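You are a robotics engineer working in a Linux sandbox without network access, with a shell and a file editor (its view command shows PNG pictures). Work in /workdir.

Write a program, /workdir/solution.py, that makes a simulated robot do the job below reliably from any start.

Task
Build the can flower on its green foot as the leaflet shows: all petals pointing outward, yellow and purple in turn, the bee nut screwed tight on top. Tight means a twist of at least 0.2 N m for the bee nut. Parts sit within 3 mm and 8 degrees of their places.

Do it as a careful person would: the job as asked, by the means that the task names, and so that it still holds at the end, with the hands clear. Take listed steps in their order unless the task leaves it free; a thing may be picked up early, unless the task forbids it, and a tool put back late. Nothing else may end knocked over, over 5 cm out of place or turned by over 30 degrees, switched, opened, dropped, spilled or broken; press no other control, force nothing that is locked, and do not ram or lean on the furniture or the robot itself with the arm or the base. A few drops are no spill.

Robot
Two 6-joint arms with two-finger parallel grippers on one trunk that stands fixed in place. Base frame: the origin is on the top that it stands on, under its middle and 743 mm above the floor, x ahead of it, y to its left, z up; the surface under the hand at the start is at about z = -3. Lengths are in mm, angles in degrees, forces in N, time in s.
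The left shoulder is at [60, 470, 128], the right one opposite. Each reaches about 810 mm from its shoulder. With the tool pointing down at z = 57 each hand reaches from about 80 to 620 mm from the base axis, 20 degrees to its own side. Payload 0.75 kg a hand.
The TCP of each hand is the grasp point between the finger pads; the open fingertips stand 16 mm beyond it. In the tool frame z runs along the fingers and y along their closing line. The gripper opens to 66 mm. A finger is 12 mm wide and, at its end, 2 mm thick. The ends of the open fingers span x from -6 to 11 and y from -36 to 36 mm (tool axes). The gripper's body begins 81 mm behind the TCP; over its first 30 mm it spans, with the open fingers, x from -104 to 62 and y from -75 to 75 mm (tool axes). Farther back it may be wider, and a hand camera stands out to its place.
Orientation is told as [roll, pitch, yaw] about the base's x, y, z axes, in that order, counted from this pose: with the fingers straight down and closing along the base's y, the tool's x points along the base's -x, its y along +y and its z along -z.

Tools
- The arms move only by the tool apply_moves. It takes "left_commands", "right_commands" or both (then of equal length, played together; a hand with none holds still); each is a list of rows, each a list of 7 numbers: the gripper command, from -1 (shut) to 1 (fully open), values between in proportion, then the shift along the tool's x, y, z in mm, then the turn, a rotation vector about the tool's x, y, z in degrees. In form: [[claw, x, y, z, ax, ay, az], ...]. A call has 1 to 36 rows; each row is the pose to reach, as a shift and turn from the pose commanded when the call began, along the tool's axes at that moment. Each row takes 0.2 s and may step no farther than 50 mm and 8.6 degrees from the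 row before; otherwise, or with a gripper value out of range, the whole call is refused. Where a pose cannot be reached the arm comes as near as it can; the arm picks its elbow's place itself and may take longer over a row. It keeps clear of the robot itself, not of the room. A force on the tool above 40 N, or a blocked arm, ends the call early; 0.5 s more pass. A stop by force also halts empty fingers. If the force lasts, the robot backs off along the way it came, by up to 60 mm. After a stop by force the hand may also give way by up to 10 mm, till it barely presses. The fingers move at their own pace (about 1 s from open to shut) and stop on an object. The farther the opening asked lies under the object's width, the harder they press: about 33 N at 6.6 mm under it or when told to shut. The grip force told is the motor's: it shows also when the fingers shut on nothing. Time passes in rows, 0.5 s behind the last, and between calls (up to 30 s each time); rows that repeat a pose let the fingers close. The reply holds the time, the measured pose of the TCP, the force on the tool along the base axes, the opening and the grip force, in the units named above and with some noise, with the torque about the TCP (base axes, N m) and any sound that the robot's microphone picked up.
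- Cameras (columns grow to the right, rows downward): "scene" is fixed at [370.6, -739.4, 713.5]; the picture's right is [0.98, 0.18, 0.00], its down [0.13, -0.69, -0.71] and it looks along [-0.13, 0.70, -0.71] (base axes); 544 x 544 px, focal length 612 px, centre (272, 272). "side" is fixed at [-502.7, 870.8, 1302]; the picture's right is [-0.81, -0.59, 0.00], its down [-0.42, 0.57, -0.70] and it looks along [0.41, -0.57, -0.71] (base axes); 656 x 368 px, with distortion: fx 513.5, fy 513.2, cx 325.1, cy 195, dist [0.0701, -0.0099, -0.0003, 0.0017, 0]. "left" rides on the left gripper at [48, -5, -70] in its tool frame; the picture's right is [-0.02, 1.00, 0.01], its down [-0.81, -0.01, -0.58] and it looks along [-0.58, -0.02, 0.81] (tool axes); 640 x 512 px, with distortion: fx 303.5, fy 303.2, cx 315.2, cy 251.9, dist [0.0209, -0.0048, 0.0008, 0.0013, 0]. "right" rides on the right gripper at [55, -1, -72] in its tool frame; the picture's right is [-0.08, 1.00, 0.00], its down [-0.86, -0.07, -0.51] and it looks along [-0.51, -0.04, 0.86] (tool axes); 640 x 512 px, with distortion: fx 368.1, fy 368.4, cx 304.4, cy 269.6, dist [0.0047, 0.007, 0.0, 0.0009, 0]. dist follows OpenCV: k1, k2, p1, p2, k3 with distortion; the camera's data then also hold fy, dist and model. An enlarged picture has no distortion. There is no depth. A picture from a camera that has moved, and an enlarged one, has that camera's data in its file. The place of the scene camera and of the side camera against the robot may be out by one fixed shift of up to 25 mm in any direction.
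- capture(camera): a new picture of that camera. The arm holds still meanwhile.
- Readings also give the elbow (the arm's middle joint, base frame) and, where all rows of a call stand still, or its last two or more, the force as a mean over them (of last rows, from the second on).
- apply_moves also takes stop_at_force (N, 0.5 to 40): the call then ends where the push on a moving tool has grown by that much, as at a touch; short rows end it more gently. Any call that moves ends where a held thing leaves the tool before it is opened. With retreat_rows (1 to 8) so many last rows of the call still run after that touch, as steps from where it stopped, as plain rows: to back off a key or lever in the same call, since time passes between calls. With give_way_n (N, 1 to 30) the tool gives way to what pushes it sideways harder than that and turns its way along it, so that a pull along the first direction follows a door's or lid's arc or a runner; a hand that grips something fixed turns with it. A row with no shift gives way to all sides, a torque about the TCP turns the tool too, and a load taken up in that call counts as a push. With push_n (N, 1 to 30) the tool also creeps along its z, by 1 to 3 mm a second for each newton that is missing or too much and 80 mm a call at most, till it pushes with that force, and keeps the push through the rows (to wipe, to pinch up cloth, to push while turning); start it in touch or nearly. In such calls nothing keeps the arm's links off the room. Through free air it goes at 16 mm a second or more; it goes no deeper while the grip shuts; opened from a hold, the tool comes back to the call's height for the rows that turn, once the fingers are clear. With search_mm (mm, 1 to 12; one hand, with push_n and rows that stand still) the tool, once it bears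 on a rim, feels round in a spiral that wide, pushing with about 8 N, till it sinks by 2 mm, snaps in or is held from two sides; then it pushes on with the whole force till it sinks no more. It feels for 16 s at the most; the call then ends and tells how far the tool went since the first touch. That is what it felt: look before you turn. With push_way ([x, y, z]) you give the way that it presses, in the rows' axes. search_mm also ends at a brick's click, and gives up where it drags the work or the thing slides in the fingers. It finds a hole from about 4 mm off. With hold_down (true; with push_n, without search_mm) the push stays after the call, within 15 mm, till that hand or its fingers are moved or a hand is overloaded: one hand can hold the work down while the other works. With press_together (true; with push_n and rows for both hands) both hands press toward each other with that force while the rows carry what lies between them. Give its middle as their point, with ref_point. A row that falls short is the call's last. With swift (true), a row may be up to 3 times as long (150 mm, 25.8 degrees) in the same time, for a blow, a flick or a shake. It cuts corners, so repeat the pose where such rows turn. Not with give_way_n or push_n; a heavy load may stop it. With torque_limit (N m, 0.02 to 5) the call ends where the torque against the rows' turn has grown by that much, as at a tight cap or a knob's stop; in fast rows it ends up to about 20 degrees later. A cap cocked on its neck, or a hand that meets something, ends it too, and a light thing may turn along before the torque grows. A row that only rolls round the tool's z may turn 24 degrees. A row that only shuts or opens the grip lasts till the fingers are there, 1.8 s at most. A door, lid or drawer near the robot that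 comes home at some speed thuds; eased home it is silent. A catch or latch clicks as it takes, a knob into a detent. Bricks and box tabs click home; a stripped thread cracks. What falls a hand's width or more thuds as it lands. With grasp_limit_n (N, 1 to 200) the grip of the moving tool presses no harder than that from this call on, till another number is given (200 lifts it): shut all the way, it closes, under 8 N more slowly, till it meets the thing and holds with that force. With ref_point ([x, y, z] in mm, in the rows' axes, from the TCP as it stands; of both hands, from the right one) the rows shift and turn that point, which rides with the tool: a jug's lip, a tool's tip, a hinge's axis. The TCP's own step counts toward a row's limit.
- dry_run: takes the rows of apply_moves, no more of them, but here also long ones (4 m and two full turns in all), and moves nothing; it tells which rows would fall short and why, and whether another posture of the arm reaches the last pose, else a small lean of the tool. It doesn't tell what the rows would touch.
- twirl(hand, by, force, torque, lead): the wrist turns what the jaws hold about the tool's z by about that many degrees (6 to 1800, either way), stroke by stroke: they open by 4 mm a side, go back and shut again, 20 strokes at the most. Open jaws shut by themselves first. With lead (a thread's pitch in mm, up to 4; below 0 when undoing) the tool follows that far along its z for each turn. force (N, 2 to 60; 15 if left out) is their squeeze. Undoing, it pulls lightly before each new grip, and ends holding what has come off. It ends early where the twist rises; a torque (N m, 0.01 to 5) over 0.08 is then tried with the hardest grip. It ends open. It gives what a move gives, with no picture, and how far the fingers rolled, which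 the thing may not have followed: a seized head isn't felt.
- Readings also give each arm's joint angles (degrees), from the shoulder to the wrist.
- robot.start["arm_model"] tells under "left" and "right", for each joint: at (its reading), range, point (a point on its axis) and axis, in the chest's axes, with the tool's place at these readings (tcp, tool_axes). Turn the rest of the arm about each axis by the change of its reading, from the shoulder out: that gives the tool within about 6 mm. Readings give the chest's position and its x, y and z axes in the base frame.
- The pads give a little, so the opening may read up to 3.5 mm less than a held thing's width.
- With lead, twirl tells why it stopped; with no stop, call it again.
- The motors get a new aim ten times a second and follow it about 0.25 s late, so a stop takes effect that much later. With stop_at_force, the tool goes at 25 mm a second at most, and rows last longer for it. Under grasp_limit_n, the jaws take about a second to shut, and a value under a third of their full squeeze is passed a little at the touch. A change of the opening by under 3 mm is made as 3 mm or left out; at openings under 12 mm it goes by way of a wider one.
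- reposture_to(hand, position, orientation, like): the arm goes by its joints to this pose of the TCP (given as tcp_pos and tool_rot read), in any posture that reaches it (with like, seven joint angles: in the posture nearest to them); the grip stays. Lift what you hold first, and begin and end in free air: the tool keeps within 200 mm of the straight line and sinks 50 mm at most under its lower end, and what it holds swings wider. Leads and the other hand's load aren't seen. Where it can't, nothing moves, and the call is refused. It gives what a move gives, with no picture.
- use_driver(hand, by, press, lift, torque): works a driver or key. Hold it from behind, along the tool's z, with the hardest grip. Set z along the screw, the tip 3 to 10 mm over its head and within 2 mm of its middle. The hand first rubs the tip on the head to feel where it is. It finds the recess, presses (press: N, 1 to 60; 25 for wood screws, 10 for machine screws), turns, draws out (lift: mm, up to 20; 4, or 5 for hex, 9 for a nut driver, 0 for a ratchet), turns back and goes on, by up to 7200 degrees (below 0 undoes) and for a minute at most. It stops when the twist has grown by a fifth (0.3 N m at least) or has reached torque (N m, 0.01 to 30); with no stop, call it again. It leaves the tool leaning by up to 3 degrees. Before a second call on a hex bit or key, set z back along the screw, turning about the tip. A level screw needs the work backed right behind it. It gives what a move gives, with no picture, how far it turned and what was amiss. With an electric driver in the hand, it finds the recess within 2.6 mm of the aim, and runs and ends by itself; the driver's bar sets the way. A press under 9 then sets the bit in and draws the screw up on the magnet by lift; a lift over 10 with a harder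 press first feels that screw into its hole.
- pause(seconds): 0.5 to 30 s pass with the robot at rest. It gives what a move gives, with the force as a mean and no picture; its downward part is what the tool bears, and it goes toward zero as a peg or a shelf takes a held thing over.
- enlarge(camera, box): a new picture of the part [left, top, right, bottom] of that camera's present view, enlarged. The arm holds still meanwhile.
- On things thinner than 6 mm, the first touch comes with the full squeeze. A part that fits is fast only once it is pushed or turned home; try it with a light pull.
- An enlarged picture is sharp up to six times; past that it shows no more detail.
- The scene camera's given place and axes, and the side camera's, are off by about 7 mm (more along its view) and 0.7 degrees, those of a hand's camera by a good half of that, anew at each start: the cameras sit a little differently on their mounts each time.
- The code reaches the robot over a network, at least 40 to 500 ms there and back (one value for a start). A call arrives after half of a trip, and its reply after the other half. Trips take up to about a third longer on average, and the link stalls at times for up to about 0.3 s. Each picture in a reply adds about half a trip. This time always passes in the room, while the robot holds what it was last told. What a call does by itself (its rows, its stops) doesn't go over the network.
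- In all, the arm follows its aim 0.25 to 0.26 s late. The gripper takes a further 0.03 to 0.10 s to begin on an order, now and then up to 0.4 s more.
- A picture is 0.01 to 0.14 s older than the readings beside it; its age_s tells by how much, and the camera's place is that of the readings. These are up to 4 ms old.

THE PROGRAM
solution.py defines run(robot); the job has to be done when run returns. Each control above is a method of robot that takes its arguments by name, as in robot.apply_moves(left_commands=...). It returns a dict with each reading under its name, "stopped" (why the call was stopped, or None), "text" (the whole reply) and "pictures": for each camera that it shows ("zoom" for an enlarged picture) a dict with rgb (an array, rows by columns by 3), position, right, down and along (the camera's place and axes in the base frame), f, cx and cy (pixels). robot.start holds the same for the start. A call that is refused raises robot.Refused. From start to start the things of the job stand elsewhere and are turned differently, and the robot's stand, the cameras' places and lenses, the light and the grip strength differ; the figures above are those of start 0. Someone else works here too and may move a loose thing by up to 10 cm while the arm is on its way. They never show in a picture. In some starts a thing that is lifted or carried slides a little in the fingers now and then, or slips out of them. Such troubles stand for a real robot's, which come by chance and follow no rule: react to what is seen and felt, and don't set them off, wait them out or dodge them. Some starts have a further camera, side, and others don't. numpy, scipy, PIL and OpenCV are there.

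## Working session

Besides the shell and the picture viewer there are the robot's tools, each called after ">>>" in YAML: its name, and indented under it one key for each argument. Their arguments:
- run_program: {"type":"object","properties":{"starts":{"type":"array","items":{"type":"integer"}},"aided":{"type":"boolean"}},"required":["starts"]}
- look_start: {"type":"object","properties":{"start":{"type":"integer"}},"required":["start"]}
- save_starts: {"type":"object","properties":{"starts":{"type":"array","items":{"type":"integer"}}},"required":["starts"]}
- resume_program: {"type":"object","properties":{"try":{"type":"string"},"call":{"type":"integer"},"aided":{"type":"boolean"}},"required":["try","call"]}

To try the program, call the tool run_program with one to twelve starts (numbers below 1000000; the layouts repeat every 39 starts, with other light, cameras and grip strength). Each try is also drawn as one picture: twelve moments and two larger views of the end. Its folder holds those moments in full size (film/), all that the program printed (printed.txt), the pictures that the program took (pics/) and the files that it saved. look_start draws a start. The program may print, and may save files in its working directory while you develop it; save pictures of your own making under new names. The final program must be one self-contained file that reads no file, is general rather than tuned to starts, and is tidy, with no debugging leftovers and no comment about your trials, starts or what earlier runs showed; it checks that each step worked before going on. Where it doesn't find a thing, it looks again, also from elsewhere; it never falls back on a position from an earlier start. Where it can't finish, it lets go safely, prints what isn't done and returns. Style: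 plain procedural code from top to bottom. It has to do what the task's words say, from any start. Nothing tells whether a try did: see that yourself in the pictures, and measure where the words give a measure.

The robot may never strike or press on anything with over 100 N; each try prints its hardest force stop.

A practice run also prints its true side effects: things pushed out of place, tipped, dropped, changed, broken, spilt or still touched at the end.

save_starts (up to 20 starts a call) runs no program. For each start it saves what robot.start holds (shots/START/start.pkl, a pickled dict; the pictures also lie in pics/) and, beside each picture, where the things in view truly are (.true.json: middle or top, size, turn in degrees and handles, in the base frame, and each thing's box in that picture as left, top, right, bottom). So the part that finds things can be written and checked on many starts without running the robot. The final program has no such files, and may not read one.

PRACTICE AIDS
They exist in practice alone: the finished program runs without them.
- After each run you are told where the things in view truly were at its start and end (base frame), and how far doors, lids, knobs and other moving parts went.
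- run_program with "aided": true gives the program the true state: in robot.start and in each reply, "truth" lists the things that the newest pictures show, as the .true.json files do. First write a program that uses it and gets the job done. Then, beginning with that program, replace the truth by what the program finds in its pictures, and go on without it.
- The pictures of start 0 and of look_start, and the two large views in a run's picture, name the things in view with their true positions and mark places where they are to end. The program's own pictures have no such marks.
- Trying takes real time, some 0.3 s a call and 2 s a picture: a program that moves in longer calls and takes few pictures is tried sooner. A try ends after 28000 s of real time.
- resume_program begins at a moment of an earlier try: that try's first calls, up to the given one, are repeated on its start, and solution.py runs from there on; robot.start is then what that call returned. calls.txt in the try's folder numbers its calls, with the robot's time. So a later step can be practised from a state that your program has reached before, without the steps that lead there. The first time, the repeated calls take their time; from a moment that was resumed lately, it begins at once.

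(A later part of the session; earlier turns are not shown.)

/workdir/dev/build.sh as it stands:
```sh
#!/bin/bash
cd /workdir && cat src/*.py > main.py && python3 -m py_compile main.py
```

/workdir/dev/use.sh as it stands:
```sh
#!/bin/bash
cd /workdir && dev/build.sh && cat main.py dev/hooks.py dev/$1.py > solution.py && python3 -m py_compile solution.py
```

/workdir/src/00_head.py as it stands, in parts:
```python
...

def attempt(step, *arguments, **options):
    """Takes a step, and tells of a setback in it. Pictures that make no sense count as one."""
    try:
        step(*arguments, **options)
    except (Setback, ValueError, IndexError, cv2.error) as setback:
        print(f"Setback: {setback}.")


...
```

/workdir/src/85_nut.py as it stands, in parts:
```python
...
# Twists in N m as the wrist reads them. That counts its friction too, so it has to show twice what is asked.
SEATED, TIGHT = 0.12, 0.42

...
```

>>> resume_program:
  try: "041_start28"
  call: 933
  aided: true

```text
start 28: the program ran to its end; ended at 1180 s after 51 calls; force stops 0; side effects: cf nut is still touched; cf heart does not stay where it was left; cf small does not stay where it was left; cf nut does not stay where it was left; cf small does not stay where it was left; picture: runs/044_start28/film.png
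truly, at the start (base frame, mm): flower foot middle [340.0, 56.0, 68.0], turned -96.0 degrees; long stem bead middle [432.0, 51.0, 4.0], turned 111.0 degrees; pair of leaves middle [381.0, -76.0, -1.0], turned -80.0 degrees; long stem bead middle [307.0, 149.0, 4.0], turned -136.0 degrees; large slotted disc middle [188.0, -117.0, 4.0], turned 24.0 degrees; spacer bead middle [248.0, 369.0, 0.0], turned -162.0 degrees; small slotted disc middle [454.0, 167.0, 4.0], turned 118.0 degrees; domed bead middle [306.0, -48.0, -1.0], turned 91.0 degrees; large petal middle [441.0, -35.0, -5.0], turned -98.0 degrees; large petal middle [315.0, -112.0, -5.0], turned -132.0 degrees; large petal middle [390.0, -317.0, -5.0], turned -78.0 degrees; large petal middle [572.0, -223.0, -5.0], turned -84.0 degrees; large petal middle [309.0, -229.0, 3.0], turned 151.0 degrees; large petal middle [475.0, -257.0, 3.0], turned -9.0 degrees; small petal middle [165.0, 267.0, 4.0], turned 172.0 degrees; small petal middle [240.0, 55.0, 4.0], turned 44.0 degrees
truly, at the end (base frame, mm): flower foot middle [343.0, 59.0, 68.0], turned -103.0 degrees; long stem bead middle [343.0, 58.0, 22.0], turned 106.0 degrees; pair of leaves middle [343.0, 59.0, 38.0], turned -156.0 degrees; large slotted disc middle [343.0, 59.0, 76.0], turned 21.0 degrees; small slotted disc middle [343.0, 58.0, 111.0], turned 109.0 degrees; domed bead middle [343.0, 58.0, 128.0], turned 82.0 degrees; large petal middle [287.0, 36.0, 79.0], turned -158.0 degrees; large petal middle [400.0, 80.0, 79.0], turned 21.0 degrees; large petal middle [353.0, 118.0, 79.0], turned 80.0 degrees; large petal middle [333.0, -1.0, 79.0], turned -99.0 degrees; large petal middle [391.0, 21.0, 79.0], turned -38.0 degrees; large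 petal middle [296.0, 97.0, 79.0], turned 141.0 degrees; small petal middle [373.0, 93.0, 112.0], turned 49.0 degrees; small petal middle [329.0, 102.0, 112.0], turned 108.0 degrees; small petal middle [389.0, 49.0, 112.0], turned -11.0 degrees; small petal middle [358.0, 14.0, 112.0], turned -71.0 degrees
```

```bash
cd /workdir && cut -c1-200 runs/044_start28/dbg.txt | grep -v 'screw 0 T' | tail -32
```

```text
[19 1112s p0]     screw 12 T 0.02 [-0.3  1.6 -0.1] Fz 22.4 gap 17.8 rise 1.5
[20 1113s p0]     screw 15 T 0.14 [-0.5  1.6 -0.1] Fz 19.8 gap 17.6 rise 1.5
[21 1114s p0]     screw 18 T 0.22 [-0.3  1.5 -0. ] Fz 19.0 gap 17.6 rise 1.5
[22 1115s p0]     screw 21 T 0.24 [-0.4  1.7 -0.1] Fz 19.8 gap 17.6 rise 1.5
[23 1116s p0]     screw 24 T 0.21 [-0.4  1.8 -0.2] Fz 24.4 gap 17.6 rise 1.5
[24 1117s p0]     screw 27 T 0.27 [-0.5  1.9 -0.2] Fz 23.1 gap 17.6 rise 1.5
[25 1118s p0]     screw 30 T 0.16 [-0.1  1.9 -0.3] Fz 23.9 gap 17.3 rise 1.5
[26 1119s p0]     screw 33 T 0.28 [-0.2  2.  -0.3] Fz 19.4 gap 17.3 rise 1.5
[27 1120s p0]     screw 36 T 0.27 [-0.1  1.9 -0.2] Fz 25.3 gap 17.0 rise 1.5
[28 1121s p0]     screw 39 T 0.26 [-0.3  1.8 -0.2] Fz 22.5 gap 17.0 rise 1.5
[29 1122s p0]     screw 42 T 0.24 [-0.3  2.  -0.2] Fz 25.5 gap 17.0 rise 1.5
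[30 1123s p0]     screw 45 T 0.1 [-0.2  2.4  0.1] Fz 29.9 gap 16.7 rise 1.5
[31 1124s p0]     screw 48 T 0.26 [0.2 2.4 0.1] Fz 28.4 gap 16.5 rise 1.5
[32 1125s p0]     screw 51 T 0.33 [0.6 2.5 0.1] Fz 26.7 gap 16.5 rise 1.5
[33 1126s p0]     screw 54 T 0.35 [0.9 3.3 0.2] Fz 23.1 gap 16.5 rise 1.5
[34 1127s p0]     screw 57 T 0.36 [ 2.2  4.4 -0. ] Fz 20.3 gap 16.5 rise 1.5
[35 1128s p0]     screw 60 T 0.43 [ 2.5  4.6 -0. ] Fz 20.3 gap 16.5 rise 1.5
[36 1128s p1] [{'name': 'flower foot', 'centre': [343.0, 57.0, 68.0], 'yaw': -101.0, 'tilt': 0, 'foot_top_z': [-7.0, 143.0]}]
[38 1133s p1] STOPPED apply_moves stopped in row 11 (left hand): the torque grew by the amount asked; the commanded pose is now the measured one
[38 1133s p1] LIMIT 0.05 roll 0.0 [-0.22, -0.03, -0.01]
[40 1138s p1] STOPPED apply_moves stopped in row 7 (left hand): the torque grew by the amount asked; the commanded pose is now the measured one
[40 1138s p1] LIMIT 0.1 roll -0.05 [-0.11, 0.07, 0.0]
[42 1143s p1] STOPPED apply_moves stopped in row 12 (left hand): the torque grew by the amount asked; the commanded pose is now the measured one
[42 1143s p1] LIMIT 0.15 roll -0.2 [-0.21, 0.03, 0.03]
[44 1150s p1] STOPPED apply_moves stopped in row 16 (left hand): the torque grew by the amount asked; the commanded pose is now the measured one
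[44 1150s p1] LIMIT 0.2 roll -0.49 [-0.16, -0.03, 0.02]
[46 1158s p1] STOPPED apply_moves stopped in row 20 (left hand): the torque grew by the amount asked; the commanded pose is now the measured one
[46 1158s p1] LIMIT 0.25 roll -0.8 [-0.18, 0.04, -0.03]
[48 1167s p1] STOPPED apply_moves stopped in row 22 (left hand): the torque grew by the amount asked; the commanded pose is now the measured one
[48 1167s p1] LIMIT 0.3 roll -1.12 [-0.02, 0.09, 0.0]
[50 1180s p1] LIMIT 0.35 roll -3.8 [-0.47, -0.26, 0.24]
[51 1180s p2] [{'name': 'flower foot', 'centre': [343.0, 59.0, 68.0], 'yaw': -103.0, 'tilt': 0, 'foot_top_z': [-7.0, 143.0]}]
```

```bash
cd /workdir && sed -i 's/^SEATED, TIGHT = 0.12, 0.42/SEATED, TIGHT = 0.12, 0.40/' src/85_nut.py && dev/build.sh && dev/use.sh full && cat dev/full.py && cat dev/sb.sh
```

```text
PATIENCE=16
_bf0=build_flower
def build_flower():
    dbg(WORLD['calibration'],wanted(),[ARMS[h]['finger_score'] for h in HANDS],round(time.time()-T0),round(time.process_time())); _bf0()
def run(robot):
    try: _run(robot)
    except Exception as e: print(repr(e)[:100]); DBG.write(traceback.format_exc())
    finally: finish()
#!/bin/bash
# setbacks of a run
for d in /workdir/runs/$1_start*; do echo "== ${d##*start}: $(grep -E "SETBACK|ERROR|Error|SOUND|SEARCH|SET_ASIDE|FIND_FL|END|GIVE" $d/dbg.txt | sed -E 's/ [0-9]+s p/p/; s/STEP-SETBACK //; s/the //g; s/large petal/LP/g; s/small petal/SP/g; s/ None calls [0-9]+//; s/ out of fingers//; s/ to its place//; s/there is //' | cut -c1-70 | head -${2:-26} | tr '\n' ' ')"; done
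```

>>> run_program:
  starts: [24,25,30,31,32,33,34,35,36,37,23,15]

```text
start 24: the program ran to its end; ended at 159 s after 197 calls; force stops 0; side effects: the hand isn't clear of cf foot; picture: runs/045_start24/film.png
truly, at the start (base frame, mm): flower foot middle [211.0, 85.0, 74.0], turned 47.0 degrees; long stem bead middle [340.0, 338.0, 11.0], turned -22.0 degrees; pair of leaves middle [453.0, 0.0, 6.0], turned 100.0 degrees; long stem bead middle [442.0, -157.0, 11.0], turned -177.0 degrees; large slotted disc middle [422.0, 355.0, 11.0], turned -144.0 degrees; spacer bead middle [111.0, -63.0, 7.0], turned 25.0 degrees; small slotted disc middle [322.0, -94.0, 11.0], turned 127.0 degrees; domed bead middle [446.0, 108.0, 6.0], turned 34.0 degrees; large petal middle [369.0, 29.0, 2.0], turned -63.0 degrees; large petal middle [182.0, -117.0, 2.0], turned -175.0 degrees; large petal middle [246.0, -263.0, 2.0], turned -69.0 degrees; large petal middle [328.0, -304.0, 2.0], turned 158.0 degrees; large petal middle [92.0, -110.0, 2.0], turned 122.0 degrees; large petal middle [593.0, -316.0, 2.0], turned -130.0 degrees; small petal middle [170.0, 248.0, 10.0], turned -162.0 degrees; small petal middle [358.0, 141.0, 10.0], turned 170.0 degrees
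truly, at the end (base frame, mm): flower foot middle [211.0, 85.0, 74.0], turned 47.0 degrees; long stem bead middle [211.0, 85.0, 28.0], turned -58.0 degrees; pair of leaves middle [453.0, 0.0, 6.0], turned 100.0 degrees; long stem bead middle [442.0, -157.0, 11.0], turned -177.0 degrees; large slotted disc middle [422.0, 355.0, 11.0], turned -144.0 degrees; spacer bead middle [111.0, -63.0, 7.0], turned 25.0 degrees; small slotted disc middle [322.0, -94.0, 11.0], turned 127.0 degrees; domed bead middle [446.0, 108.0, 6.0], turned 34.0 degrees; large petal middle [369.0, 29.0, 2.0], turned -63.0 degrees; large petal middle [182.0, -117.0, 2.0], turned -175.0 degrees; large petal middle [246.0, -263.0, 2.0], turned -69.0 degrees; large petal middle [328.0, -304.0, 2.0], turned 158.0 degrees; large petal middle [92.0, -110.0, 2.0], turned 122.0 degrees; large petal middle [593.0, -316.0, 2.0], turned -130.0 degrees; small petal middle [170.0, 248.0, 10.0], turned -162.0 degrees; small petal middle [358.0, 141.0, 10.0], turned 170.0 degrees
TypeError("attempt() got multiple values for argument 'step'")
{'calls': 197, 'pics': 162} 265 34

start 25: the program ran to its end; ended at 161 s after 227 calls; force stops 0; side effects: the hand isn't clear of cf foot; picture: runs/045_start25/film.png
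truly, at the start (base frame, mm): flower foot middle [334.0, -116.0, 67.0], turned 159.0 degrees; long stem bead middle [297.0, 137.0, 7.0], turned -35.0 degrees; pair of leaves middle [430.0, -30.0, 2.0], turned 31.0 degrees; long stem bead middle [342.0, 151.0, 7.0], turned 177.0 degrees; large slotted disc middle [319.0, -11.0, 7.0], turned -98.0 degrees; spacer bead middle [386.0, 53.0, 3.0], turned -47.0 degrees; small slotted disc middle [147.0, 15.0, 7.0], turned -50.0 degrees; domed bead middle [492.0, -327.0, 2.0], turned 141.0 degrees; large petal middle [240.0, -321.0, -2.0], turned -106.0 degrees; large petal middle [100.0, -209.0, -2.0], turned -123.0 degrees; large petal middle [329.0, -265.0, 15.0], turned -85.0 degrees; large petal middle [485.0, -249.0, 7.0], turned 107.0 degrees; large petal middle [121.0, -98.0, -2.0], turned -177.0 degrees; large petal middle [444.0, -161.0, -2.0], turned 23.0 degrees; small petal middle [408.0, 331.0, 6.0], turned -154.0 degrees; small petal middle [466.0, 117.0, 6.0], turned -115.0 degrees
truly, at the end (base frame, mm): flower foot middle [334.0, -116.0, 67.0], turned 159.0 degrees; long stem bead middle [335.0, -116.0, 23.0], turned 2.0 degrees; pair of leaves middle [430.0, -30.0, 2.0], turned 31.0 degrees; long stem bead middle [342.0, 151.0, 7.0], turned 177.0 degrees; large slotted disc middle [319.0, -11.0, 7.0], turned -98.0 degrees; spacer bead middle [386.0, 53.0, 3.0], turned -47.0 degrees; small slotted disc middle [147.0, 15.0, 7.0], turned -50.0 degrees; domed bead middle [492.0, -327.0, 2.0], turned 141.0 degrees; large petal middle [240.0, -321.0, -2.0], turned -106.0 degrees; large petal middle [100.0, -209.0, -2.0], turned -123.0 degrees; large petal middle [329.0, -265.0, 15.0], turned -85.0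 degrees; large petal middle [485.0, -249.0, 7.0], turned 107.0 degrees; large petal middle [121.0, -98.0, -2.0], turned -177.0 degrees; large petal middle [444.0, -161.0, -2.0], turned 23.0 degrees; small petal middle [408.0, 331.0, 6.0], turned -154.0 degrees; small petal middle [466.0, 117.0, 6.0], turned -115.0 degrees
TypeError("attempt() got multiple values for argument 'step'")
{'calls': 227, 'pics': 178} 288 37

start 30: the program ran to its end; ended at 148 s after 197 calls; force stops 0; side effects: the hand isn't clear of cf foot; picture: runs/045_start30/film.png
truly, at the start (base frame, mm): flower foot middle [308.0, -5.0, 69.0], turned -85.0 degrees; long stem bead middle [457.0, 59.0, 8.0], turned -37.0 degrees; pair of leaves middle [461.0, -131.0, 3.0], turned -140.0 degrees; long stem bead middle [371.0, -88.0, 8.0], turned 154.0 degrees; large slotted disc middle [339.0, -174.0, 8.0], turned -115.0 degrees; spacer bead middle [175.0, -40.0, 4.0], turned -155.0 degrees; small slotted disc middle [189.0, 66.0, 8.0], turned 21.0 degrees; domed bead middle [383.0, -7.0, 3.0], turned 164.0 degrees; large petal middle [99.0, -120.0, 0.0], turned -170.0 degrees; large petal middle [279.0, -321.0, 0.0], turned -34.0 degrees; large petal middle [56.0, -237.0, 0.0], turned -168.0 degrees; large petal middle [240.0, -140.0, 0.0], turned 85.0 degrees; large petal middle [378.0, -332.0, 0.0], turned 70.0 degrees; large petal middle [556.0, -383.0, 0.0], turned -79.0 degrees; small petal middle [281.0, 288.0, 8.0], turned -38.0 degrees; small petal middle [188.0, 181.0, 8.0], turned -136.0 degrees
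truly, at the end (base frame, mm): flower foot middle [308.0, -5.0, 69.0], turned -85.0 degrees; long stem bead middle [457.0, 59.0, 8.0], turned -37.0 degrees; pair of leaves middle [461.0, -131.0, 3.0], turned -140.0 degrees; long stem bead middle [308.0, -6.0, 25.0], turned 167.0 degrees; large slotted disc middle [339.0, -174.0, 8.0], turned -115.0 degrees; spacer bead middle [175.0, -40.0, 4.0], turned -155.0 degrees; small slotted disc middle [189.0, 66.0, 8.0], turned 21.0 degrees; domed bead middle [383.0, -7.0, 3.0], turned 164.0 degrees; large petal middle [99.0, -120.0, 0.0], turned -170.0 degrees; large petal middle [279.0, -321.0, 0.0], turned -34.0 degrees; large petal middle [56.0, -237.0, 0.0], turned -168.0 degrees; large petal middle [240.0, -140.0, 0.0], turned 85.0 degrees; large petal middle [378.0, -332.0, 0.0], turned 70.0 degrees; large petal middle [556.0, -383.0, 0.0], turned -79.0 degrees; small petal middle [281.0, 288.0, 8.0], turned -38.0 degrees; small petal middle [188.0, 181.0, 8.0], turned -136.0 degrees
TypeError("attempt() got multiple values for argument 'step'")
{'calls': 197, 'pics': 157} 262 35

start 31: the program ran to its end; ended at 215 s after 208 calls; force stops 0; side effects: the hand isn't clear of cf foot; picture: runs/045_start31/film.png
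truly, at the start (base frame, mm): flower foot middle [342.0, 34.0, 72.0], turned 97.0 degrees; long stem bead middle [130.0, 18.0, 10.0], turned -23.0 degrees; pair of leaves middle [452.0, 17.0, 6.0], turned -85.0 degrees; long stem bead middle [232.0, 50.0, 10.0], turned 149.0 degrees; large slotted disc middle [343.0, -154.0, 10.0], turned 87.0 degrees; spacer bead middle [320.0, -43.0, 7.0], turned 141.0 degrees; small slotted disc middle [132.0, 113.0, 10.0], turned -180.0 degrees; domed bead middle [128.0, -42.0, 6.0], turned 109.0 degrees; large petal middle [253.0, -32.0, 2.0], turned 68.0 degrees; large petal middle [452.0, -108.0, 2.0], turned 100.0 degrees; large petal middle [335.0, -315.0, 19.0], turned -80.0 degrees; large petal middle [437.0, -313.0, 2.0], turned -160.0 degrees; large petal middle [123.0, -194.0, 2.0], turned 171.0 degrees; large petal middle [571.0, -262.0, 2.0], turned 50.0 degrees; small petal middle [244.0, 106.0, 10.0], turned 153.0 degrees; small petal middle [406.0, 158.0, 10.0], turned -60.0 degrees
truly, at the end (base frame, mm): flower foot middle [342.0, 34.0, 72.0], turned 97.0 degrees; long stem bead middle [130.0, 18.0, 10.0], turned -23.0 degrees; pair of leaves middle [452.0, 17.0, 6.0], turned -85.0 degrees; long stem bead middle [343.0, 34.0, 27.0], turned 153.0 degrees; large slotted disc middle [343.0, -154.0, 10.0], turned 87.0 degrees; spacer bead middle [320.0, -43.0, 7.0], turned 141.0 degrees; small slotted disc middle [132.0, 113.0, 10.0], turned -180.0 degrees; domed bead middle [128.0, -42.0, 6.0], turned 109.0 degrees; large petal middle [253.0, -32.0, 2.0], turned 68.0 degrees; large petal middle [452.0, -108.0, 2.0], turned 100.0 degrees; large petal middle [335.0, -315.0, 19.0], turned -80.0 degrees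; large petal middle [437.0, -313.0, 2.0], turned -160.0 degrees; large petal middle [123.0, -194.0, 2.0], turned 171.0 degrees; large petal middle [571.0, -262.0, 2.0], turned 50.0 degrees; small petal middle [244.0, 106.0, 10.0], turned 153.0 degrees; small petal middle [406.0, 158.0, 10.0], turned -60.0 degrees
TypeError("attempt() got multiple values for argument 'step'")
{'calls': 208, 'pics': 172} 307 37

start 32: the program ran to its end; ended at 210 s after 197 calls; force stops 0; side effects: the hand isn't clear of cf foot; picture: runs/045_start32/film.png
truly, at the start (base frame, mm): flower foot middle [97.0, 103.0, 69.0], turned -177.0 degrees; long stem bead middle [14.0, -87.0, 6.0], turned -61.0 degrees; pair of leaves middle [426.0, 103.0, 1.0], turned -93.0 degrees; long stem bead middle [179.0, 122.0, 6.0], turned -147.0 degrees; large slotted disc middle [328.0, -95.0, 6.0], turned 110.0 degrees; spacer bead middle [177.0, -80.0, 2.0], turned 28.0 degrees; small slotted disc middle [260.0, 148.0, 6.0], turned -110.0 degrees; domed bead middle [299.0, 33.0, 1.0], turned 178.0 degrees; large petal middle [347.0, -18.0, -3.0], turned -7.0 degrees; large petal middle [98.0, -187.0, -3.0], turned 61.0 degrees; large petal middle [419.0, -138.0, -3.0], turned -1.0 degrees; large petal middle [524.0, -335.0, -3.0], turned -7.0 degrees; large petal middle [138.0, -299.0, -3.0], turned -151.0 degrees; large petal middle [220.0, 36.0, -3.0], turned 74.0 degrees; small petal middle [393.0, 184.0, 6.0], turned -41.0 degrees; small petal middle [81.0, 224.0, 6.0], turned 116.0 degrees
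truly, at the end (base frame, mm): flower foot middle [97.0, 103.0, 69.0], turned -177.0 degrees; long stem bead middle [14.0, -87.0, 6.0], turned -61.0 degrees; pair of leaves middle [426.0, 103.0, 1.0], turned -93.0 degrees; long stem bead middle [97.0, 103.0, 23.0], turned -142.0 degrees; large slotted disc middle [328.0, -95.0, 6.0], turned 110.0 degrees; spacer bead middle [177.0, -80.0, 2.0], turned 28.0 degrees; small slotted disc middle [260.0, 148.0, 6.0], turned -110.0 degrees; domed bead middle [299.0, 33.0, 1.0], turned 178.0 degrees; large petal middle [347.0, -18.0, -3.0], turned -7.0 degrees; large petal middle [98.0, -187.0, -3.0], turned 61.0 degrees; large petal middle [419.0, -138.0, -3.0], turned -1.0 degrees; large petal middle [524.0, -335.0, -3.0], turned -7.0 degrees; large petal middle [138.0, -299.0, -3.0], turned -151.0 degrees; large petal middle [220.0, 36.0, -3.0], turned 74.0 degrees; small petal middle [393.0, 184.0, 6.0], turned -41.0 degrees; small petal middle [81.0, 224.0, 6.0], turned 116.0 degrees
TypeError("attempt() got multiple values for argument 'step'")
{'calls': 197, 'pics': 153} 282 32

start 33: the program ran to its end; ended at 142 s after 212 calls; force stops 0; side effects: the hand isn't clear of cf stem; picture: runs/045_start33/film.png
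truly, at the start (base frame, mm): flower foot middle [304.0, -20.0, 68.0], turned -90.0 degrees; long stem bead middle [470.0, -23.0, 7.0], turned -23.0 degrees; pair of leaves middle [410.0, -29.0, 2.0], turned 113.0 degrees; long stem bead middle [391.0, 72.0, 7.0], turned -120.0 degrees; large slotted disc middle [136.0, 242.0, 7.0], turned 92.0 degrees; spacer bead middle [215.0, 83.0, 3.0], turned 173.0 degrees; small slotted disc middle [373.0, -172.0, 7.0], turned 40.0 degrees; domed bead middle [424.0, 131.0, 2.0], turned 83.0 degrees; large petal middle [215.0, -181.0, -1.0], turned 79.0 degrees; large petal middle [506.0, -323.0, -1.0], turned -144.0 degrees; large petal middle [130.0, -161.0, -1.0], turned 94.0 degrees; large petal middle [324.0, -396.0, -1.0], turned -96.0 degrees; large petal middle [161.0, -64.0, -1.0], turned 100.0 degrees; large petal middle [180.0, -350.0, -1.0], turned -120.0 degrees; small petal middle [285.0, 149.0, 7.0], turned 12.0 degrees; small petal middle [137.0, 106.0, 7.0], turned -123.0 degrees
truly, at the end (base frame, mm): flower foot middle [304.0, -20.0, 68.0], turned -90.0 degrees; long stem bead middle [470.0, -23.0, 7.0], turned -23.0 degrees; pair of leaves middle [410.0, -29.0, 2.0], turned 113.0 degrees; long stem bead middle [304.0, -20.0, 24.0], turned -57.0 degrees; large slotted disc middle [136.0, 242.0, 7.0], turned 92.0 degrees; spacer bead middle [215.0, 83.0, 3.0], turned 173.0 degrees; small slotted disc middle [373.0, -172.0, 7.0], turned 40.0 degrees; domed bead middle [424.0, 131.0, 2.0], turned 83.0 degrees; large petal middle [215.0, -181.0, -1.0], turned 79.0 degrees; large petal middle [506.0, -323.0, -1.0], turned -144.0 degrees; large petal middle [130.0, -161.0, -1.0], turned 94.0 degrees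; large petal middle [324.0, -396.0, -1.0], turned -96.0 degrees; large petal middle [161.0, -64.0, -1.0], turned 100.0 degrees; large petal middle [180.0, -350.0, -1.0], turned -120.0 degrees; small petal middle [285.0, 149.0, 7.0], turned 12.0 degrees; small petal middle [137.0, 106.0, 7.0], turned -123.0 degrees
TypeError("attempt() got multiple values for argument 'step'")
{'calls': 212, 'pics': 166} 255 34

start 34: the program ran to its end; ended at 142 s after 223 calls; force stops 0; side effects: the hand isn't clear of cf foot; picture: runs/045_start34/film.png
truly, at the start (base frame, mm): flower foot middle [245.0, -44.0, 72.0], turned 28.0 degrees; long stem bead middle [386.0, 313.0, 9.0], turned -170.0 degrees; pair of leaves middle [376.0, -135.0, 5.0], turned -82.0 degrees; long stem bead middle [416.0, 142.0, 9.0], turned 98.0 degrees; large slotted disc middle [453.0, -168.0, 9.0], turned -125.0 degrees; spacer bead middle [247.0, -125.0, 5.0], turned -57.0 degrees; small slotted disc middle [357.0, 90.0, 9.0], turned -107.0 degrees; domed bead middle [269.0, 111.0, 5.0], turned 147.0 degrees; large petal middle [231.0, -415.0, 1.0], turned -37.0 degrees; large petal middle [89.0, -171.0, 1.0], turned -142.0 degrees; large petal middle [456.0, -319.0, 1.0], turned 4.0 degrees; large petal middle [423.0, -2.0, 1.0], turned -172.0 degrees; large petal middle [116.0, -87.0, 1.0], turned -31.0 degrees; large petal middle [581.0, -337.0, 1.0], turned 58.0 degrees; small petal middle [192.0, 90.0, 9.0], turned 3.0 degrees; small petal middle [340.0, -8.0, 9.0], turned -88.0 degrees
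truly, at the end (base frame, mm): flower foot middle [245.0, -45.0, 72.0], turned 28.0 degrees; long stem bead middle [386.0, 313.0, 9.0], turned -170.0 degrees; pair of leaves middle [376.0, -135.0, 5.0], turned -82.0 degrees; long stem bead middle [245.0, -45.0, 27.0], turned -7.0 degrees; large slotted disc middle [453.0, -168.0, 9.0], turned -125.0 degrees; spacer bead middle [247.0, -125.0, 5.0], turned -57.0 degrees; small slotted disc middle [357.0, 90.0, 9.0], turned -107.0 degrees; domed bead middle [269.0, 111.0, 5.0], turned 147.0 degrees; large petal middle [231.0, -415.0, 1.0], turned -37.0 degrees; large petal middle [89.0, -171.0, 1.0], turned -142.0 degrees; large petal middle [456.0, -319.0, 1.0], turned 4.0 degrees; large petal middle [423.0, -2.0, 1.0], turned -172.0 degrees; large petal middle [116.0, -87.0, 1.0], turned -31.0 degrees; large petal middle [581.0, -337.0, 1.0], turned 58.0 degrees; small petal middle [192.0, 90.0, 9.0], turned 3.0 degrees; small petal middle [340.0, -8.0, 9.0], turned -88.0 degrees
TypeError("attempt() got multiple values for argument 'step'")
{'calls': 223, 'pics': 181} 285 39

start 35: the program ran to its end; ended at 195 s after 196 calls; force stops 0; side effects: the hand isn't clear of cf foot; picture: runs/045_start35/film.png
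truly, at the start (base frame, mm): flower foot middle [337.0, 33.0, 65.0], turned -68.0 degrees; long stem bead middle [347.0, 189.0, 1.0], turned -160.0 degrees; pair of leaves middle [509.0, 26.0, -3.0], turned 90.0 degrees; long stem bead middle [181.0, -67.0, 1.0], turned 75.0 degrees; large slotted disc middle [442.0, 145.0, 1.0], turned -105.0 degrees; spacer bead middle [522.0, 181.0, -3.0], turned 51.0 degrees; small slotted disc middle [393.0, -107.0, 1.0], turned -91.0 degrees; domed bead middle [231.0, 76.0, -3.0], turned 116.0 degrees; large petal middle [274.0, -145.0, -7.0], turned 66.0 degrees; large petal middle [487.0, -129.0, -7.0], turned -82.0 degrees; large petal middle [170.0, -159.0, -7.0], turned 56.0 degrees; large petal middle [437.0, -289.0, 10.0], turned -86.0 degrees; large petal middle [155.0, 70.0, -7.0], turned 142.0 degrees; large petal middle [479.0, -286.0, 10.0], turned -86.0 degrees; small petal middle [264.0, 185.0, 1.0], turned -10.0 degrees; small petal middle [365.0, 355.0, 1.0], turned -159.0 degrees
truly, at the end (base frame, mm): flower foot middle [337.0, 33.0, 65.0], turned -68.0 degrees; long stem bead middle [337.0, 33.0, 19.0], turned -147.0 degrees; pair of leaves middle [509.0, 26.0, -3.0], turned 90.0 degrees; long stem bead middle [181.0, -67.0, 1.0], turned 75.0 degrees; large slotted disc middle [442.0, 145.0, 1.0], turned -105.0 degrees; spacer bead middle [522.0, 181.0, -3.0], turned 51.0 degrees; small slotted disc middle [393.0, -107.0, 1.0], turned -91.0 degrees; domed bead middle [231.0, 76.0, -3.0], turned 116.0 degrees; large petal middle [274.0, -145.0, -7.0], turned 66.0 degrees; large petal middle [487.0, -129.0, -7.0], turned -82.0 degrees; large petal middle [170.0, -159.0, -7.0], turned 56.0 degrees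; large petal middle [437.0, -289.0, 10.0], turned -86.0 degrees; large petal middle [155.0, 70.0, -7.0], turned 142.0 degrees; large petal middle [479.0, -286.0, 10.0], turned -86.0 degrees; small petal middle [264.0, 185.0, 1.0], turned -10.0 degrees; small petal middle [365.0, 355.0, 1.0], turned -159.0 degrees
TypeError("attempt() got multiple values for argument 'step'")
{'calls': 196, 'pics': 160} 284 34

start 36: the program ran to its end; ended at 321 s after 321 calls; force stops 0; side effects: the hand isn't clear of cf foot; picture: runs/045_start36/film.png
truly, at the start (base frame, mm): flower foot middle [311.0, -9.0, 71.0], turned -88.0 degrees; long stem bead middle [153.0, -139.0, 10.0], turned 107.0 degrees; pair of leaves middle [455.0, 3.0, 5.0], turned 80.0 degrees; long stem bead middle [340.0, -209.0, 10.0], turned -177.0 degrees; large slotted disc middle [164.0, 119.0, 10.0], turned -177.0 degrees; spacer bead middle [91.0, -111.0, 6.0], turned 164.0 degrees; small slotted disc middle [125.0, -41.0, 10.0], turned -103.0 degrees; domed bead middle [328.0, -163.0, 5.0], turned 119.0 degrees; large petal middle [397.0, -170.0, 1.0], turned -108.0 degrees; large petal middle [386.0, -328.0, 1.0], turned 166.0 degrees; large petal middle [173.0, -339.0, 1.0], turned -97.0 degrees; large petal middle [261.0, -115.0, 1.0], turned -94.0 degrees; large petal middle [296.0, -279.0, 18.0], turned -94.0 degrees; large petal middle [479.0, -400.0, 1.0], turned -73.0 degrees; small petal middle [495.0, 203.0, 9.0], turned -84.0 degrees; small petal middle [410.0, 85.0, 9.0], turned 9.0 degrees
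truly, at the end (base frame, mm): flower foot middle [311.0, -9.0, 71.0], turned -88.0 degrees; long stem bead middle [153.0, -139.0, 10.0], turned 107.0 degrees; pair of leaves middle [455.0, 3.0, 5.0], turned 80.0 degrees; long stem bead middle [311.0, -9.0, 26.0], turned -124.0 degrees; large slotted disc middle [164.0, 119.0, 10.0], turned -177.0 degrees; spacer bead middle [91.0, -111.0, 6.0], turned 164.0 degrees; small slotted disc middle [125.0, -41.0, 10.0], turned -103.0 degrees; domed bead middle [328.0, -163.0, 5.0], turned 119.0 degrees; large petal middle [397.0, -170.0, 1.0], turned -108.0 degrees; large petal middle [386.0, -328.0, 1.0], turned 166.0 degrees; large petal middle [173.0, -339.0, 1.0], turned -97.0 degrees; large petal middle [261.0, -115.0, 1.0], turned -94.0 degrees; large petal middle [296.0, -279.0, 18.0], turned -94.0 degrees; large petal middle [479.0, -400.0, 1.0], turned -73.0 degrees; small petal middle [495.0, 203.0, 9.0], turned -84.0 degrees; small petal middle [410.0, 85.0, 9.0], turned 9.0 degrees
TypeError("attempt() got multiple values for argument 'step'")
{'calls': 321, 'pics': 266} 460 76

start 37: the program ran to its end; ended at 179 s after 221 calls; force stops 0; side effects: the hand isn't clear of cf foot; picture: runs/045_start37/film.png
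truly, at the start (base frame, mm): flower foot middle [294.0, -9.0, 69.0], turned -111.0 degrees; long stem bead middle [449.0, -27.0, 6.0], turned 25.0 degrees; pair of leaves middle [250.0, 131.0, 1.0], turned 96.0 degrees; long stem bead middle [131.0, -7.0, 6.0], turned 141.0 degrees; large slotted disc middle [365.0, -139.0, 6.0], turned -178.0 degrees; spacer bead middle [299.0, 364.0, 2.0], turned 156.0 degrees; small slotted disc middle [139.0, 175.0, 6.0], turned -7.0 degrees; domed bead middle [393.0, -9.0, 1.0], turned -84.0 degrees; large petal middle [164.0, -137.0, -2.0], turned 126.0 degrees; large petal middle [591.0, -282.0, -2.0], turned -148.0 degrees; large petal middle [314.0, -255.0, 15.0], turned -83.0 degrees; large petal middle [446.0, -295.0, -2.0], turned -97.0 degrees; large petal middle [355.0, -250.0, 15.0], turned -83.0 degrees; large petal middle [285.0, -146.0, -2.0], turned 39.0 degrees; small petal middle [169.0, 81.0, 6.0], turned -109.0 degrees; small petal middle [422.0, 338.0, 6.0], turned 169.0 degrees
truly, at the end (base frame, mm): flower foot middle [294.0, -9.0, 69.0], turned -111.0 degrees; long stem bead middle [294.0, -9.0, 23.0], turned 93.0 degrees; pair of leaves middle [250.0, 131.0, 1.0], turned 96.0 degrees; long stem bead middle [131.0, -7.0, 6.0], turned 141.0 degrees; large slotted disc middle [365.0, -139.0, 6.0], turned -178.0 degrees; spacer bead middle [299.0, 364.0, 2.0], turned 156.0 degrees; small slotted disc middle [139.0, 175.0, 6.0], turned -7.0 degrees; domed bead middle [393.0, -9.0, 1.0], turned -84.0 degrees; large petal middle [164.0, -137.0, -2.0], turned 126.0 degrees; large petal middle [591.0, -282.0, -2.0], turned -148.0 degrees; large petal middle [314.0, -255.0, 15.0], turned -83.0 degrees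; large petal middle [446.0, -295.0, -2.0], turned -97.0 degrees; large petal middle [355.0, -250.0, 15.0], turned -83.0 degrees; large petal middle [285.0, -146.0, -2.0], turned 39.0 degrees; small petal middle [169.0, 81.0, 6.0], turned -109.0 degrees; small petal middle [422.0, 338.0, 6.0], turned 169.0 degrees
TypeError("attempt() got multiple values for argument 'step'")
{'calls': 221, 'pics': 177} 297 36

start 23: the program ran to its end; ended at 255 s after 314 calls; force stops 0; side effects: the hand isn't clear of cf foot; picture: runs/045_start23/film.png
truly, at the start (base frame, mm): flower foot middle [272.0, 11.0, 74.0], turned -34.0 degrees; long stem bead middle [151.0, -138.0, 10.0], turned 79.0 degrees; pair of leaves middle [436.0, -164.0, 5.0], turned -65.0 degrees; long stem bead middle [485.0, -161.0, 10.0], turned 126.0 degrees; large slotted disc middle [307.0, -235.0, 10.0], turned -79.0 degrees; spacer bead middle [451.0, 9.0, 6.0], turned -23.0 degrees; small slotted disc middle [461.0, 283.0, 10.0], turned -33.0 degrees; domed bead middle [358.0, -428.0, 5.0], turned 47.0 degrees; large petal middle [411.0, -267.0, 1.0], turned -160.0 degrees; large petal middle [78.0, -291.0, 1.0], turned 149.0 degrees; large petal middle [134.0, -212.0, 1.0], turned -101.0 degrees; large petal middle [514.0, -411.0, 1.0], turned -90.0 degrees; large petal middle [193.0, -356.0, 9.0], turned 147.0 degrees; large petal middle [427.0, -369.0, 19.0], turned -99.0 degrees; small petal middle [370.0, -106.0, 10.0], turned 103.0 degrees; small petal middle [189.0, 180.0, 10.0], turned 115.0 degrees
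truly, at the end (base frame, mm): flower foot middle [272.0, 11.0, 74.0], turned -34.0 degrees; long stem bead middle [272.0, 11.0, 27.0], turned -83.0 degrees; pair of leaves middle [436.0, -164.0, 5.0], turned -65.0 degrees; long stem bead middle [485.0, -161.0, 10.0], turned 126.0 degrees; large slotted disc middle [307.0, -235.0, 10.0], turned -79.0 degrees; spacer bead middle [451.0, 9.0, 6.0], turned -23.0 degrees; small slotted disc middle [461.0, 283.0, 10.0], turned -33.0 degrees; domed bead middle [358.0, -428.0, 5.0], turned 47.0 degrees; large petal middle [411.0, -267.0, 1.0], turned -160.0 degrees; large petal middle [78.0, -291.0, 1.0], turned 149.0 degrees; large petal middle [134.0, -212.0, 1.0], turned -101.0 degrees; large petal middle [514.0, -411.0, 1.0], turned -90.0 degrees; large petal middle [193.0, -356.0, 9.0], turned 147.0 degrees; large petal middle [427.0, -369.0, 19.0], turned -99.0 degrees; small petal middle [370.0, -106.0, 10.0], turned 103.0 degrees; small petal middle [189.0, 180.0, 10.0], turned 115.0 degrees
TypeError("attempt() got multiple values for argument 'step'")
{'calls': 314, 'pics': 258} 420 75

start 15: the program ran to its end; ended at 165 s after 204 calls; force stops 0; side effects: the hand isn't clear of cf foot; picture: runs/045_start15/film.png
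truly, at the start (base frame, mm): flower foot middle [363.0, -35.0, 69.0], turned 144.0 degrees; long stem bead middle [97.0, 280.0, 7.0], turned -124.0 degrees; pair of leaves middle [470.0, -29.0, 2.0], turned -79.0 degrees; long stem bead middle [403.0, -149.0, 7.0], turned 167.0 degrees; large slotted disc middle [314.0, -163.0, 7.0], turned -74.0 degrees; spacer bead middle [159.0, 213.0, 3.0], turned 158.0 degrees; small slotted disc middle [204.0, 131.0, 7.0], turned -103.0 degrees; domed bead middle [266.0, -62.0, 2.0], turned -28.0 degrees; large petal middle [213.0, -234.0, -1.0], turned -100.0 degrees; large petal middle [415.0, -287.0, 10.0], turned -37.0 degrees; large petal middle [198.0, -84.0, -1.0], turned 88.0 degrees; large petal middle [28.0, -166.0, -1.0], turned -132.0 degrees; large petal middle [239.0, -322.0, -1.0], turned 21.0 degrees; large petal middle [370.0, -295.0, 6.0], turned -10.0 degrees; small petal middle [443.0, 350.0, 7.0], turned -6.0 degrees; small petal middle [297.0, 134.0, 7.0], turned 135.0 degrees
truly, at the end (base frame, mm): flower foot middle [358.0, -50.0, 69.0], turned 147.0 degrees; long stem bead middle [97.0, 280.0, 7.0], turned -124.0 degrees; pair of leaves middle [470.0, -29.0, 2.0], turned -79.0 degrees; long stem bead middle [403.0, -149.0, 7.0], turned 167.0 degrees; large slotted disc middle [314.0, -163.0, 7.0], turned -74.0 degrees; spacer bead middle [159.0, 213.0, 3.0], turned 158.0 degrees; small slotted disc middle [204.0, 131.0, 7.0], turned -103.0 degrees; domed bead middle [266.0, -62.0, 2.0], turned -28.0 degrees; large petal middle [213.0, -234.0, -1.0], turned -100.0 degrees; large petal middle [415.0, -287.0, 10.0], turned -37.0 degrees; large petal middle [198.0, -84.0, -1.0], turned 88.0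 degrees; large petal middle [28.0, -166.0, -1.0], turned -132.0 degrees; large petal middle [239.0, -322.0, -1.0], turned 21.0 degrees; large petal middle [370.0, -295.0, 6.0], turned -10.0 degrees; small petal middle [443.0, 350.0, 7.0], turned -6.0 degrees; small petal middle [297.0, 134.0, 7.0], turned 135.0 degrees
TypeError("attempt() got multiple values for argument 'step'")
{'calls': 204, 'pics': 172} 279 37
```

```bash
cd /workdir && python3 - <<'E'
s=open('src/00_head.py').read()
s=s.replace("def attempt(step, *arguments, **options):","def attempt(action, *arguments, **options):").replace("        step(*arguments, **options)","        action(*arguments, **options)")
open('src/00_head.py','w').write(s)
E
cat src/80_handling.py
```

```text
# ---------------------------------------------------------------- taking parts, and putting them in their places

def lose(part):
    part["state"] = "lost"
    raise Setback(f"the {part['kind']} is not where it was")


def reach_for(hand, goal, depth):
    """Brings the open fingers down round a part, which stands in between them by this depth."""
    above = poised(hand, goal, FINGERTIP, 4.0)
    travel(hand, joints_for(hand, above @ shift(z=-depth - 18)), rest=0)
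    for back, across in ((depth, 1.5), (0, 0.8)):
        glide(hand, above @ shift(z=-back), step=6)
        settle(hand, above @ shift(z=-back), FINGERTIP, across)
    for tolerance in (0.9, 1.1, 1.4, 1.4):
        if abs(dip(hand, goal, FINGERTIP)) < tolerance:
            break


def take_hold(hand, part, grasp, play=PLAY):
    ARMS[hand]["gap"] = grip_width(part["kind"]) + play
    reach_for(hand, part["pose"] @ grasp, 22 if part["kind"] == "bee" else 9)
    part["grasp"] = inv(part["pose"]) @ tool_pose(hand)
    part["grasp"] = part["grasp"] @ shift(y=moved(inv(part["grasp"]), moved(grasp, FINGERTIP))[1])
    set_gap(hand, 0)


def has_slipped(hand):
    part = ARMS[hand]["load"]
    return not by_blade(part["grasp"]) and finger_gap(hand) < max(3.0, grip_width(part["kind"]) - 7)


def pick(hand, part, grasp):
    """Takes a loose part, if the grasp still suits it after a last look, lifts it, and sees how it is held."""
    kind, planned, cost = part["kind"], dict(part), start_costs(part, grasp[None], 0)[HANDS.index(hand), 0]
    ARMS[hand]["gap"] = max(LOOKING_GAP, grip_width(kind) + 2 * PLAY)
    if not go_and_look(hand, part["pose"] @ grasp, part):
        lose(part)
    if not same_part(part, planned, 8) or start_costs(part, grasp[None], 0)[HANDS.index(hand), 0] > cost + 3:
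        return
    take_hold(hand, part, grasp)
    part["state"], ARMS[hand]["load"] = "held", part
    part.pop("seat", None)
    glide(hand, shift(z=20) @ tool_pose(hand), step=6)
    if has_slipped(hand) or not look_in_hand(hand):
        raise Setback(f"the {kind} is not held well")


def draw_back(hand, part, distance=25):
    """Opens the fingers a little and draws them back from a part."""
    tool, ARMS[hand]["load"] = tool_pose(hand), None
    set_gap(hand, grip_width(part["kind"]) + PLAY)
    attempt(glide, hand, tool @ shift(z=-distance), step=7, rest=0, free=False)


def let_go(hand, part, state):
    """Leaves a part where it is. Tells the tool's pose at that."""
    tool = tool_pose(hand)
    part.update(state=state, pose=tool @ inv(part.pop("grasp")))
    draw_back(hand, part)
    return tool


def hand_over(hand, petal, place):
    """Holds a petal up by its blade or its tab, and lets the other hand take it by its knob."""
    kind, taker = petal["kind"], place["taker"]
    travel(hand, joints_for(hand, place["pose"] @ petal["grasp"]))
    if not look_in_hand(hand):
        raise Setback(f"the {kind} is not seen in the hand")
    holder, grasp, ARMS[taker]["gap"] = hand, petal["grasp"], LOOKING_GAP
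    petal.update(state="loose", pose=tool_pose(hand) @ inv(grasp))
    try:
        move = plan(petal, [dict(goal, hands=[taker]) for goal in slot_goals(petal)], regrasp=False)
        if not move or not go_and_look(taker, petal["pose"] @ move["grasp"], petal):
            raise Setback(f"the {kind} cannot be handed over there")
        take_hold(taker, petal, move["grasp"], 2 * PLAY)
        if abs(finger_gap(taker) - grip_width(kind)) > 3.5:
            raise Setback(f"the other hand has missed the {kind}")
        holder, grasp = taker, petal["grasp"]
    finally:
        petal.update(state="held", grasp=grasp)
        ARMS[holder]["load"] = petal
        draw_back(other(holder), petal, 45)
    petal["setbacks"] = 0
    look_in_hand(taker)


def put_down(hand, part, place):
    """Sets a part on the table for a new grasp."""
    goal = shift(z=place["rises"][0]) @ place["pose"] @ part["grasp"]
    travel(hand, joints_for(hand, shift(z=19) @ goal))
    look_in_hand(hand)
    goal = shift(z=place["rises"][0]) @ place["pose"] @ part["grasp"]
    above = poised(hand, goal, FINGERTIP, 8.0)
    glide(hand, above, step=6)
    settle(hand, above, FINGERTIP, 3.0)
    for rise in (2.5, 0.0, -1.5):
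        short = dip(hand, shift(z=rise) @ goal, FINGERTIP, free=False)
        if short > 3 or short + rise < 1:
            break
    let_go(hand, part, "loose")
    part["pose"] = shift(z=-lowest_point(part)) @ part["pose"]


def set_aside(hand, tree):
    """Lays what the hand holds on a free spot, if need be just as it hangs in the fingers."""
    part = ARMS[hand]["load"]
    places = table_places(part, tree)
    for spot, yaw in itertools.product(free_spots(part, tree), range(0, 360, 60)):
        pose = turn("z", yaw) @ turn("y", 180) @ inv(part["grasp"])
        lowest = min(moved(pose, SHAPES[part["kind"]]["hull"])[:, 2].min(), -FINGERTIP[2] - 2)
        places.append(dict(pose=shift(*spot, WORLD["table"] - lowest) @ pose, rises=(1.0, 20.0), cost=20.0))
    move = plan(part, places, regrasp=False)
    if not move:
        raise Setback(f"there is no place for the {part['kind']}")
    put_down(hand, part, move["place"])


def follow_anchor(part):
    """Lets the rest of the flower follow the pose of its foot or of one of its discs."""
    rings = [foot()] + stacked()
    heights = [0.0] + [seat_height(ring["level"]) + ring["rise"] for ring in rings[1:]]
    base = part["pose"][:3, 3] - UP * heights[[ring is part for ring in rings].index(True)]
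    for ring, height in zip(rings, heights):
        ring["pose"] = frame(ring["pose"][:3, :3], base + UP * height)
    for petal in parts_that_are("built"):
        if "petal" in petal["kind"]:
            petal["pose"] = slot_pose(disc_for(petal), petal["slot"])


def find_flower(hand):
    """Looks for the flower round the place where it stood."""
    part = anchor()
    kind, known = part["kind"], part["pose"]
    rest = shift(z=-WORLD["table"]) @ known
    for joints in overviews(hand, known[:3, 3]):
        travel(hand, joints)
        wide = take_picture(hand)
        for patch in patches(~grown(~grown(colour_mask(wide, part["colour"]), 6), 6), 1000)[:3]:
            place = on_level(wide, outline_of(patch), rest[2, 3] + 10).mean(0)
            guess = likely_poses(wide, kind, patch, place, turned_rests(kind, [rest]), 1)[0]
            part["pose"] = guess = twisted_like(kind, guess, known)
            follow_anchor(part)
            found = look_at(hand, part)
            part["pose"] = part["pose"] if found else known
            follow_anchor(part)
            if found:
                return True
    return False


def look_at_flower(hand, near, part, points=None):
    """Measures by its foot or a disc where the flower stands now, and how that disc is turned."""
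    before = part["pose"]
    if not go_and_look(hand, near, part, points):
        raise Setback("the flower has been moved" if find_flower(hand) else "the flower is not seen")
    follow_anchor(part)
    if norm(six_of(inv(before) @ part["pose"]) * [1, 1, 1, 0, 0, 0.6]) > 8:
        raise Setback("the flower has been moved")


def look_at_rod(hand, near):
    """Measures where the flower stands now, and then from close by where the tip of its rod is."""
    look_at_flower(hand, near, anchor())
    tip = dict(kind="tip", pose=shift(*rod_top()))
    travel(hand, close_views(hand, near, foot(), circle(4, 0, 12) + rod_top())[0])
    picture = zoom_on(hand, part_cloud(tip), 6.0)
    sighting = fit_pose(picture, "tip", tip["pose"], screens_in(picture, rod_top(), foot()), 3.0, (2.0, 0.1))
    if sighting["score"] > 0.6:
        top = on_level(picture, pixels(picture, sighting["local"][:3, 3]), rod_top()[2] - WORLD["table"])[0]
        ray = top - camera_of(picture)[:3, 3]
        doubt = np.eye(2) + 5 * np.outer(ray[:2], ray[:2]) / ray[2] ** 2
        foot()["pose"] = shift(*np.linalg.solve(doubt, (top - rod_top())[:2])) @ foot()["pose"]
        follow_anchor(foot())


def approach(hand, part, pose):
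    """Carries a part to just over a pose, and sees there how it is held."""
    before = part["grasp"]
    for rise, aside in ((0, 0), (20, 20), (20, -20), (30, 0), (60, 0)):
        view = shift(z=16 + rise) @ pose @ before @ shift(y=aside)
        if not rise or joint_room(joints_for(hand, view)) > 0 and clearances(hand, [view], obstacles())[0] > 3:
            travel(hand, joints_for(hand, view), rest=1)
            if look_in_hand(hand):
                break
    else:
        raise Setback(f"the {part['kind']} is not seen in the hand")
    if norm(six_of(inv(before) @ part["grasp"]) * [1, 1, 1, 0.4, 0.4, 0.4]) > 4:
        raise Setback(f"the {part['kind']} has slid in the fingers")


def hover(hand, part, pose, lead):
    """Poises the held part's leading point over where a pose puts it. After some misses it tries a little aside."""
    tries = len(part["failed"])
    pose = shift(*circle(1.0 * (tries > 2 and tries % 2), 0, 1, 60 * tries)[0]) @ pose
    point = moved(inv(part["grasp"]), lead)
    above = poised(hand, pose @ part["grasp"], point, 7.0)
    glide(hand, above, step=2.5)
    settle(hand, above, point, 0.5)
    return pose @ part["grasp"], point


def enter(hand, part, pose, lead):
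    """Lowers the held part's leading point into the mouth where a pose puts it."""
    mouth, point = hover(hand, part, pose, lead)
    if all(dip(hand, shift(z=-depth) @ mouth, point, free=False) > depth - 3 for depth in (4.5, 6.0)):
        glide(hand, shift(z=14) @ mouth, step=5)
        raise Setback(f"the {part['kind']} did not go in")


def thread(hand, part, place):
    """Slides a part down the rod, as far as the hand can follow it."""
    over_rod = shift(z=place["rises"][-1] - 10) @ place["pose"] @ part["grasp"]
    look_at_rod(hand, over_rod)
    seat = frame(place["pose"][:3, :3], foot()["pose"][:3, 3] + UP * seat_height(place["level"]))
    mouth = frame(seat[:3, :3], rod_top())
    approach(hand, part, mouth)
    enter(hand, part, mouth, np.zeros(3))
    tree, rise = obstacles(), 0.0
    while rise < place["rises"][0] and ease(hand, [shift(z=rise) @ seat @ part["grasp"]], finger_gap(hand) + PLAY, tree)[0] < 0.5:
        rise += 2
    glide(hand, shift(z=rise) @ seat @ part["grasp"], step=7, free=False)
    part["level"] = place["level"]
    near, part["pose"] = let_go(hand, part, "built"), seat
    confirm(hand, part, near)


def plant(hand, petal, place):
    """Pushes a petal's tab into a slot of its disc."""
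    disc = disc_for(petal)
    rim = moved(disc["pose"], circle(SLOT_RADIUS[disc["kind"]] + 6, PLATE_HEIGHT + 1, 18))
    look_at_flower(hand, place["pose"] @ petal["grasp"], disc, np.vstack([rim, moved(place["pose"], circle(6, 1, 10))]))
    tab = SHAPES[petal["kind"]]["hull"][:, 2].min()
    approach(hand, petal, shift(z=-tab) @ aligned(slot_pose(disc, place["slot"]), UP + disc["pose"][:3, 2]))
    look_past_fingers(hand, disc)
    seat = aligned(slot_pose(disc, place["slot"]), UP + disc["pose"][:3, 2])
    enter(hand, petal, shift(z=-tab) @ seat, UP * tab)
    glide(hand, shift(z=-0.7) @ seat @ petal["grasp"], step=3, free=False)
    look_in_hand(hand)
    goal, point = seat @ petal["grasp"], moved(inv(petal["grasp"]), UP * tab)
    for least in (1.0, 2.5):
        if least < miss_of(hand, goal, point)[2] < 6:
            dip(hand, shift(z=-1.5) @ goal, point, free=False)
    miss = miss_of(hand, goal, point)
    if norm(miss[:2]) > 5 or miss[2] > 3.5:
        glide(hand, shift(z=18) @ tool_pose(hand), step=5)
        raise Setback(f"the {petal['kind']} has missed its slot")
    true_up(hand, disc)
    petal["slot"] = place["slot"]
    near = let_go(hand, petal, "built")
    follow_anchor(disc)
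    confirm(hand, petal, near)


def true_up(hand, disc):
    """Turns a disc that has crept round the rod back, by the petal that the hand holds in it."""
    swing = np.clip(wrap(disc_yaw(disc["kind"]) - bearing(disc["pose"][:3, 0]), 60), -8, 8)
    if abs(swing) > 4:
        turned = disc["pose"] @ turn("z", swing)
        glide(hand, turned @ inv(disc["pose"]) @ tool_pose(hand), step=1, free=False)
        disc["pose"] = turned


def confirm(hand, part, near):
    """Looks whether a part sits in its place on the flower. If not, it is booked as loose or as lost."""
    seat, ARMS[hand]["gap"] = part["pose"], LOOKING_GAP
    allowed = [4, 2, 7] if "petal" in part["kind"] else [8, 80, 15]
    for joints in close_views(hand, near, part):
        travel(hand, joints)
        if look_at(hand, part):
            error = six_of(inv(seat) @ part["pose"])
            if np.less([norm(error[:2]), abs(error[2]), norm(error[3:5])], allowed).all():
                part["checked"] = len(parts_that_are("built"))
                return
    part.update(state="lost" if part["pose"] is seat else "loose", seat=seat)
    look_at_flower(hand, over_flower(hand), anchor())
    raise Setback(f"the {part['kind']} is not seen in its place")


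def nearer_hand():
    return min(HANDS, key=lambda hand: norm(rod_top() - ARMS[hand]["shoulder"]))


def over_flower(hand):
    """A tool pose from which the camera looks down on the flower."""
    return shift(*rod_top()) @ turn("z", bearing(rod_top() - ARMS[hand]["shoulder"])) @ turn("y", 160) @ turn("z", 150)


def inspect(petals):
    """Looks whether these petals, all of one disc, still sit in their slots."""
    hand = nearer_hand()
    ARMS[hand]["gap"] = FULL_GAP
    look_at_flower(hand, over_flower(hand), anchor(), np.vstack([part_cloud(petal)[::20] for petal in petals]))
    for petal in petals:
        confirm(hand, petal, over_flower(hand))
```

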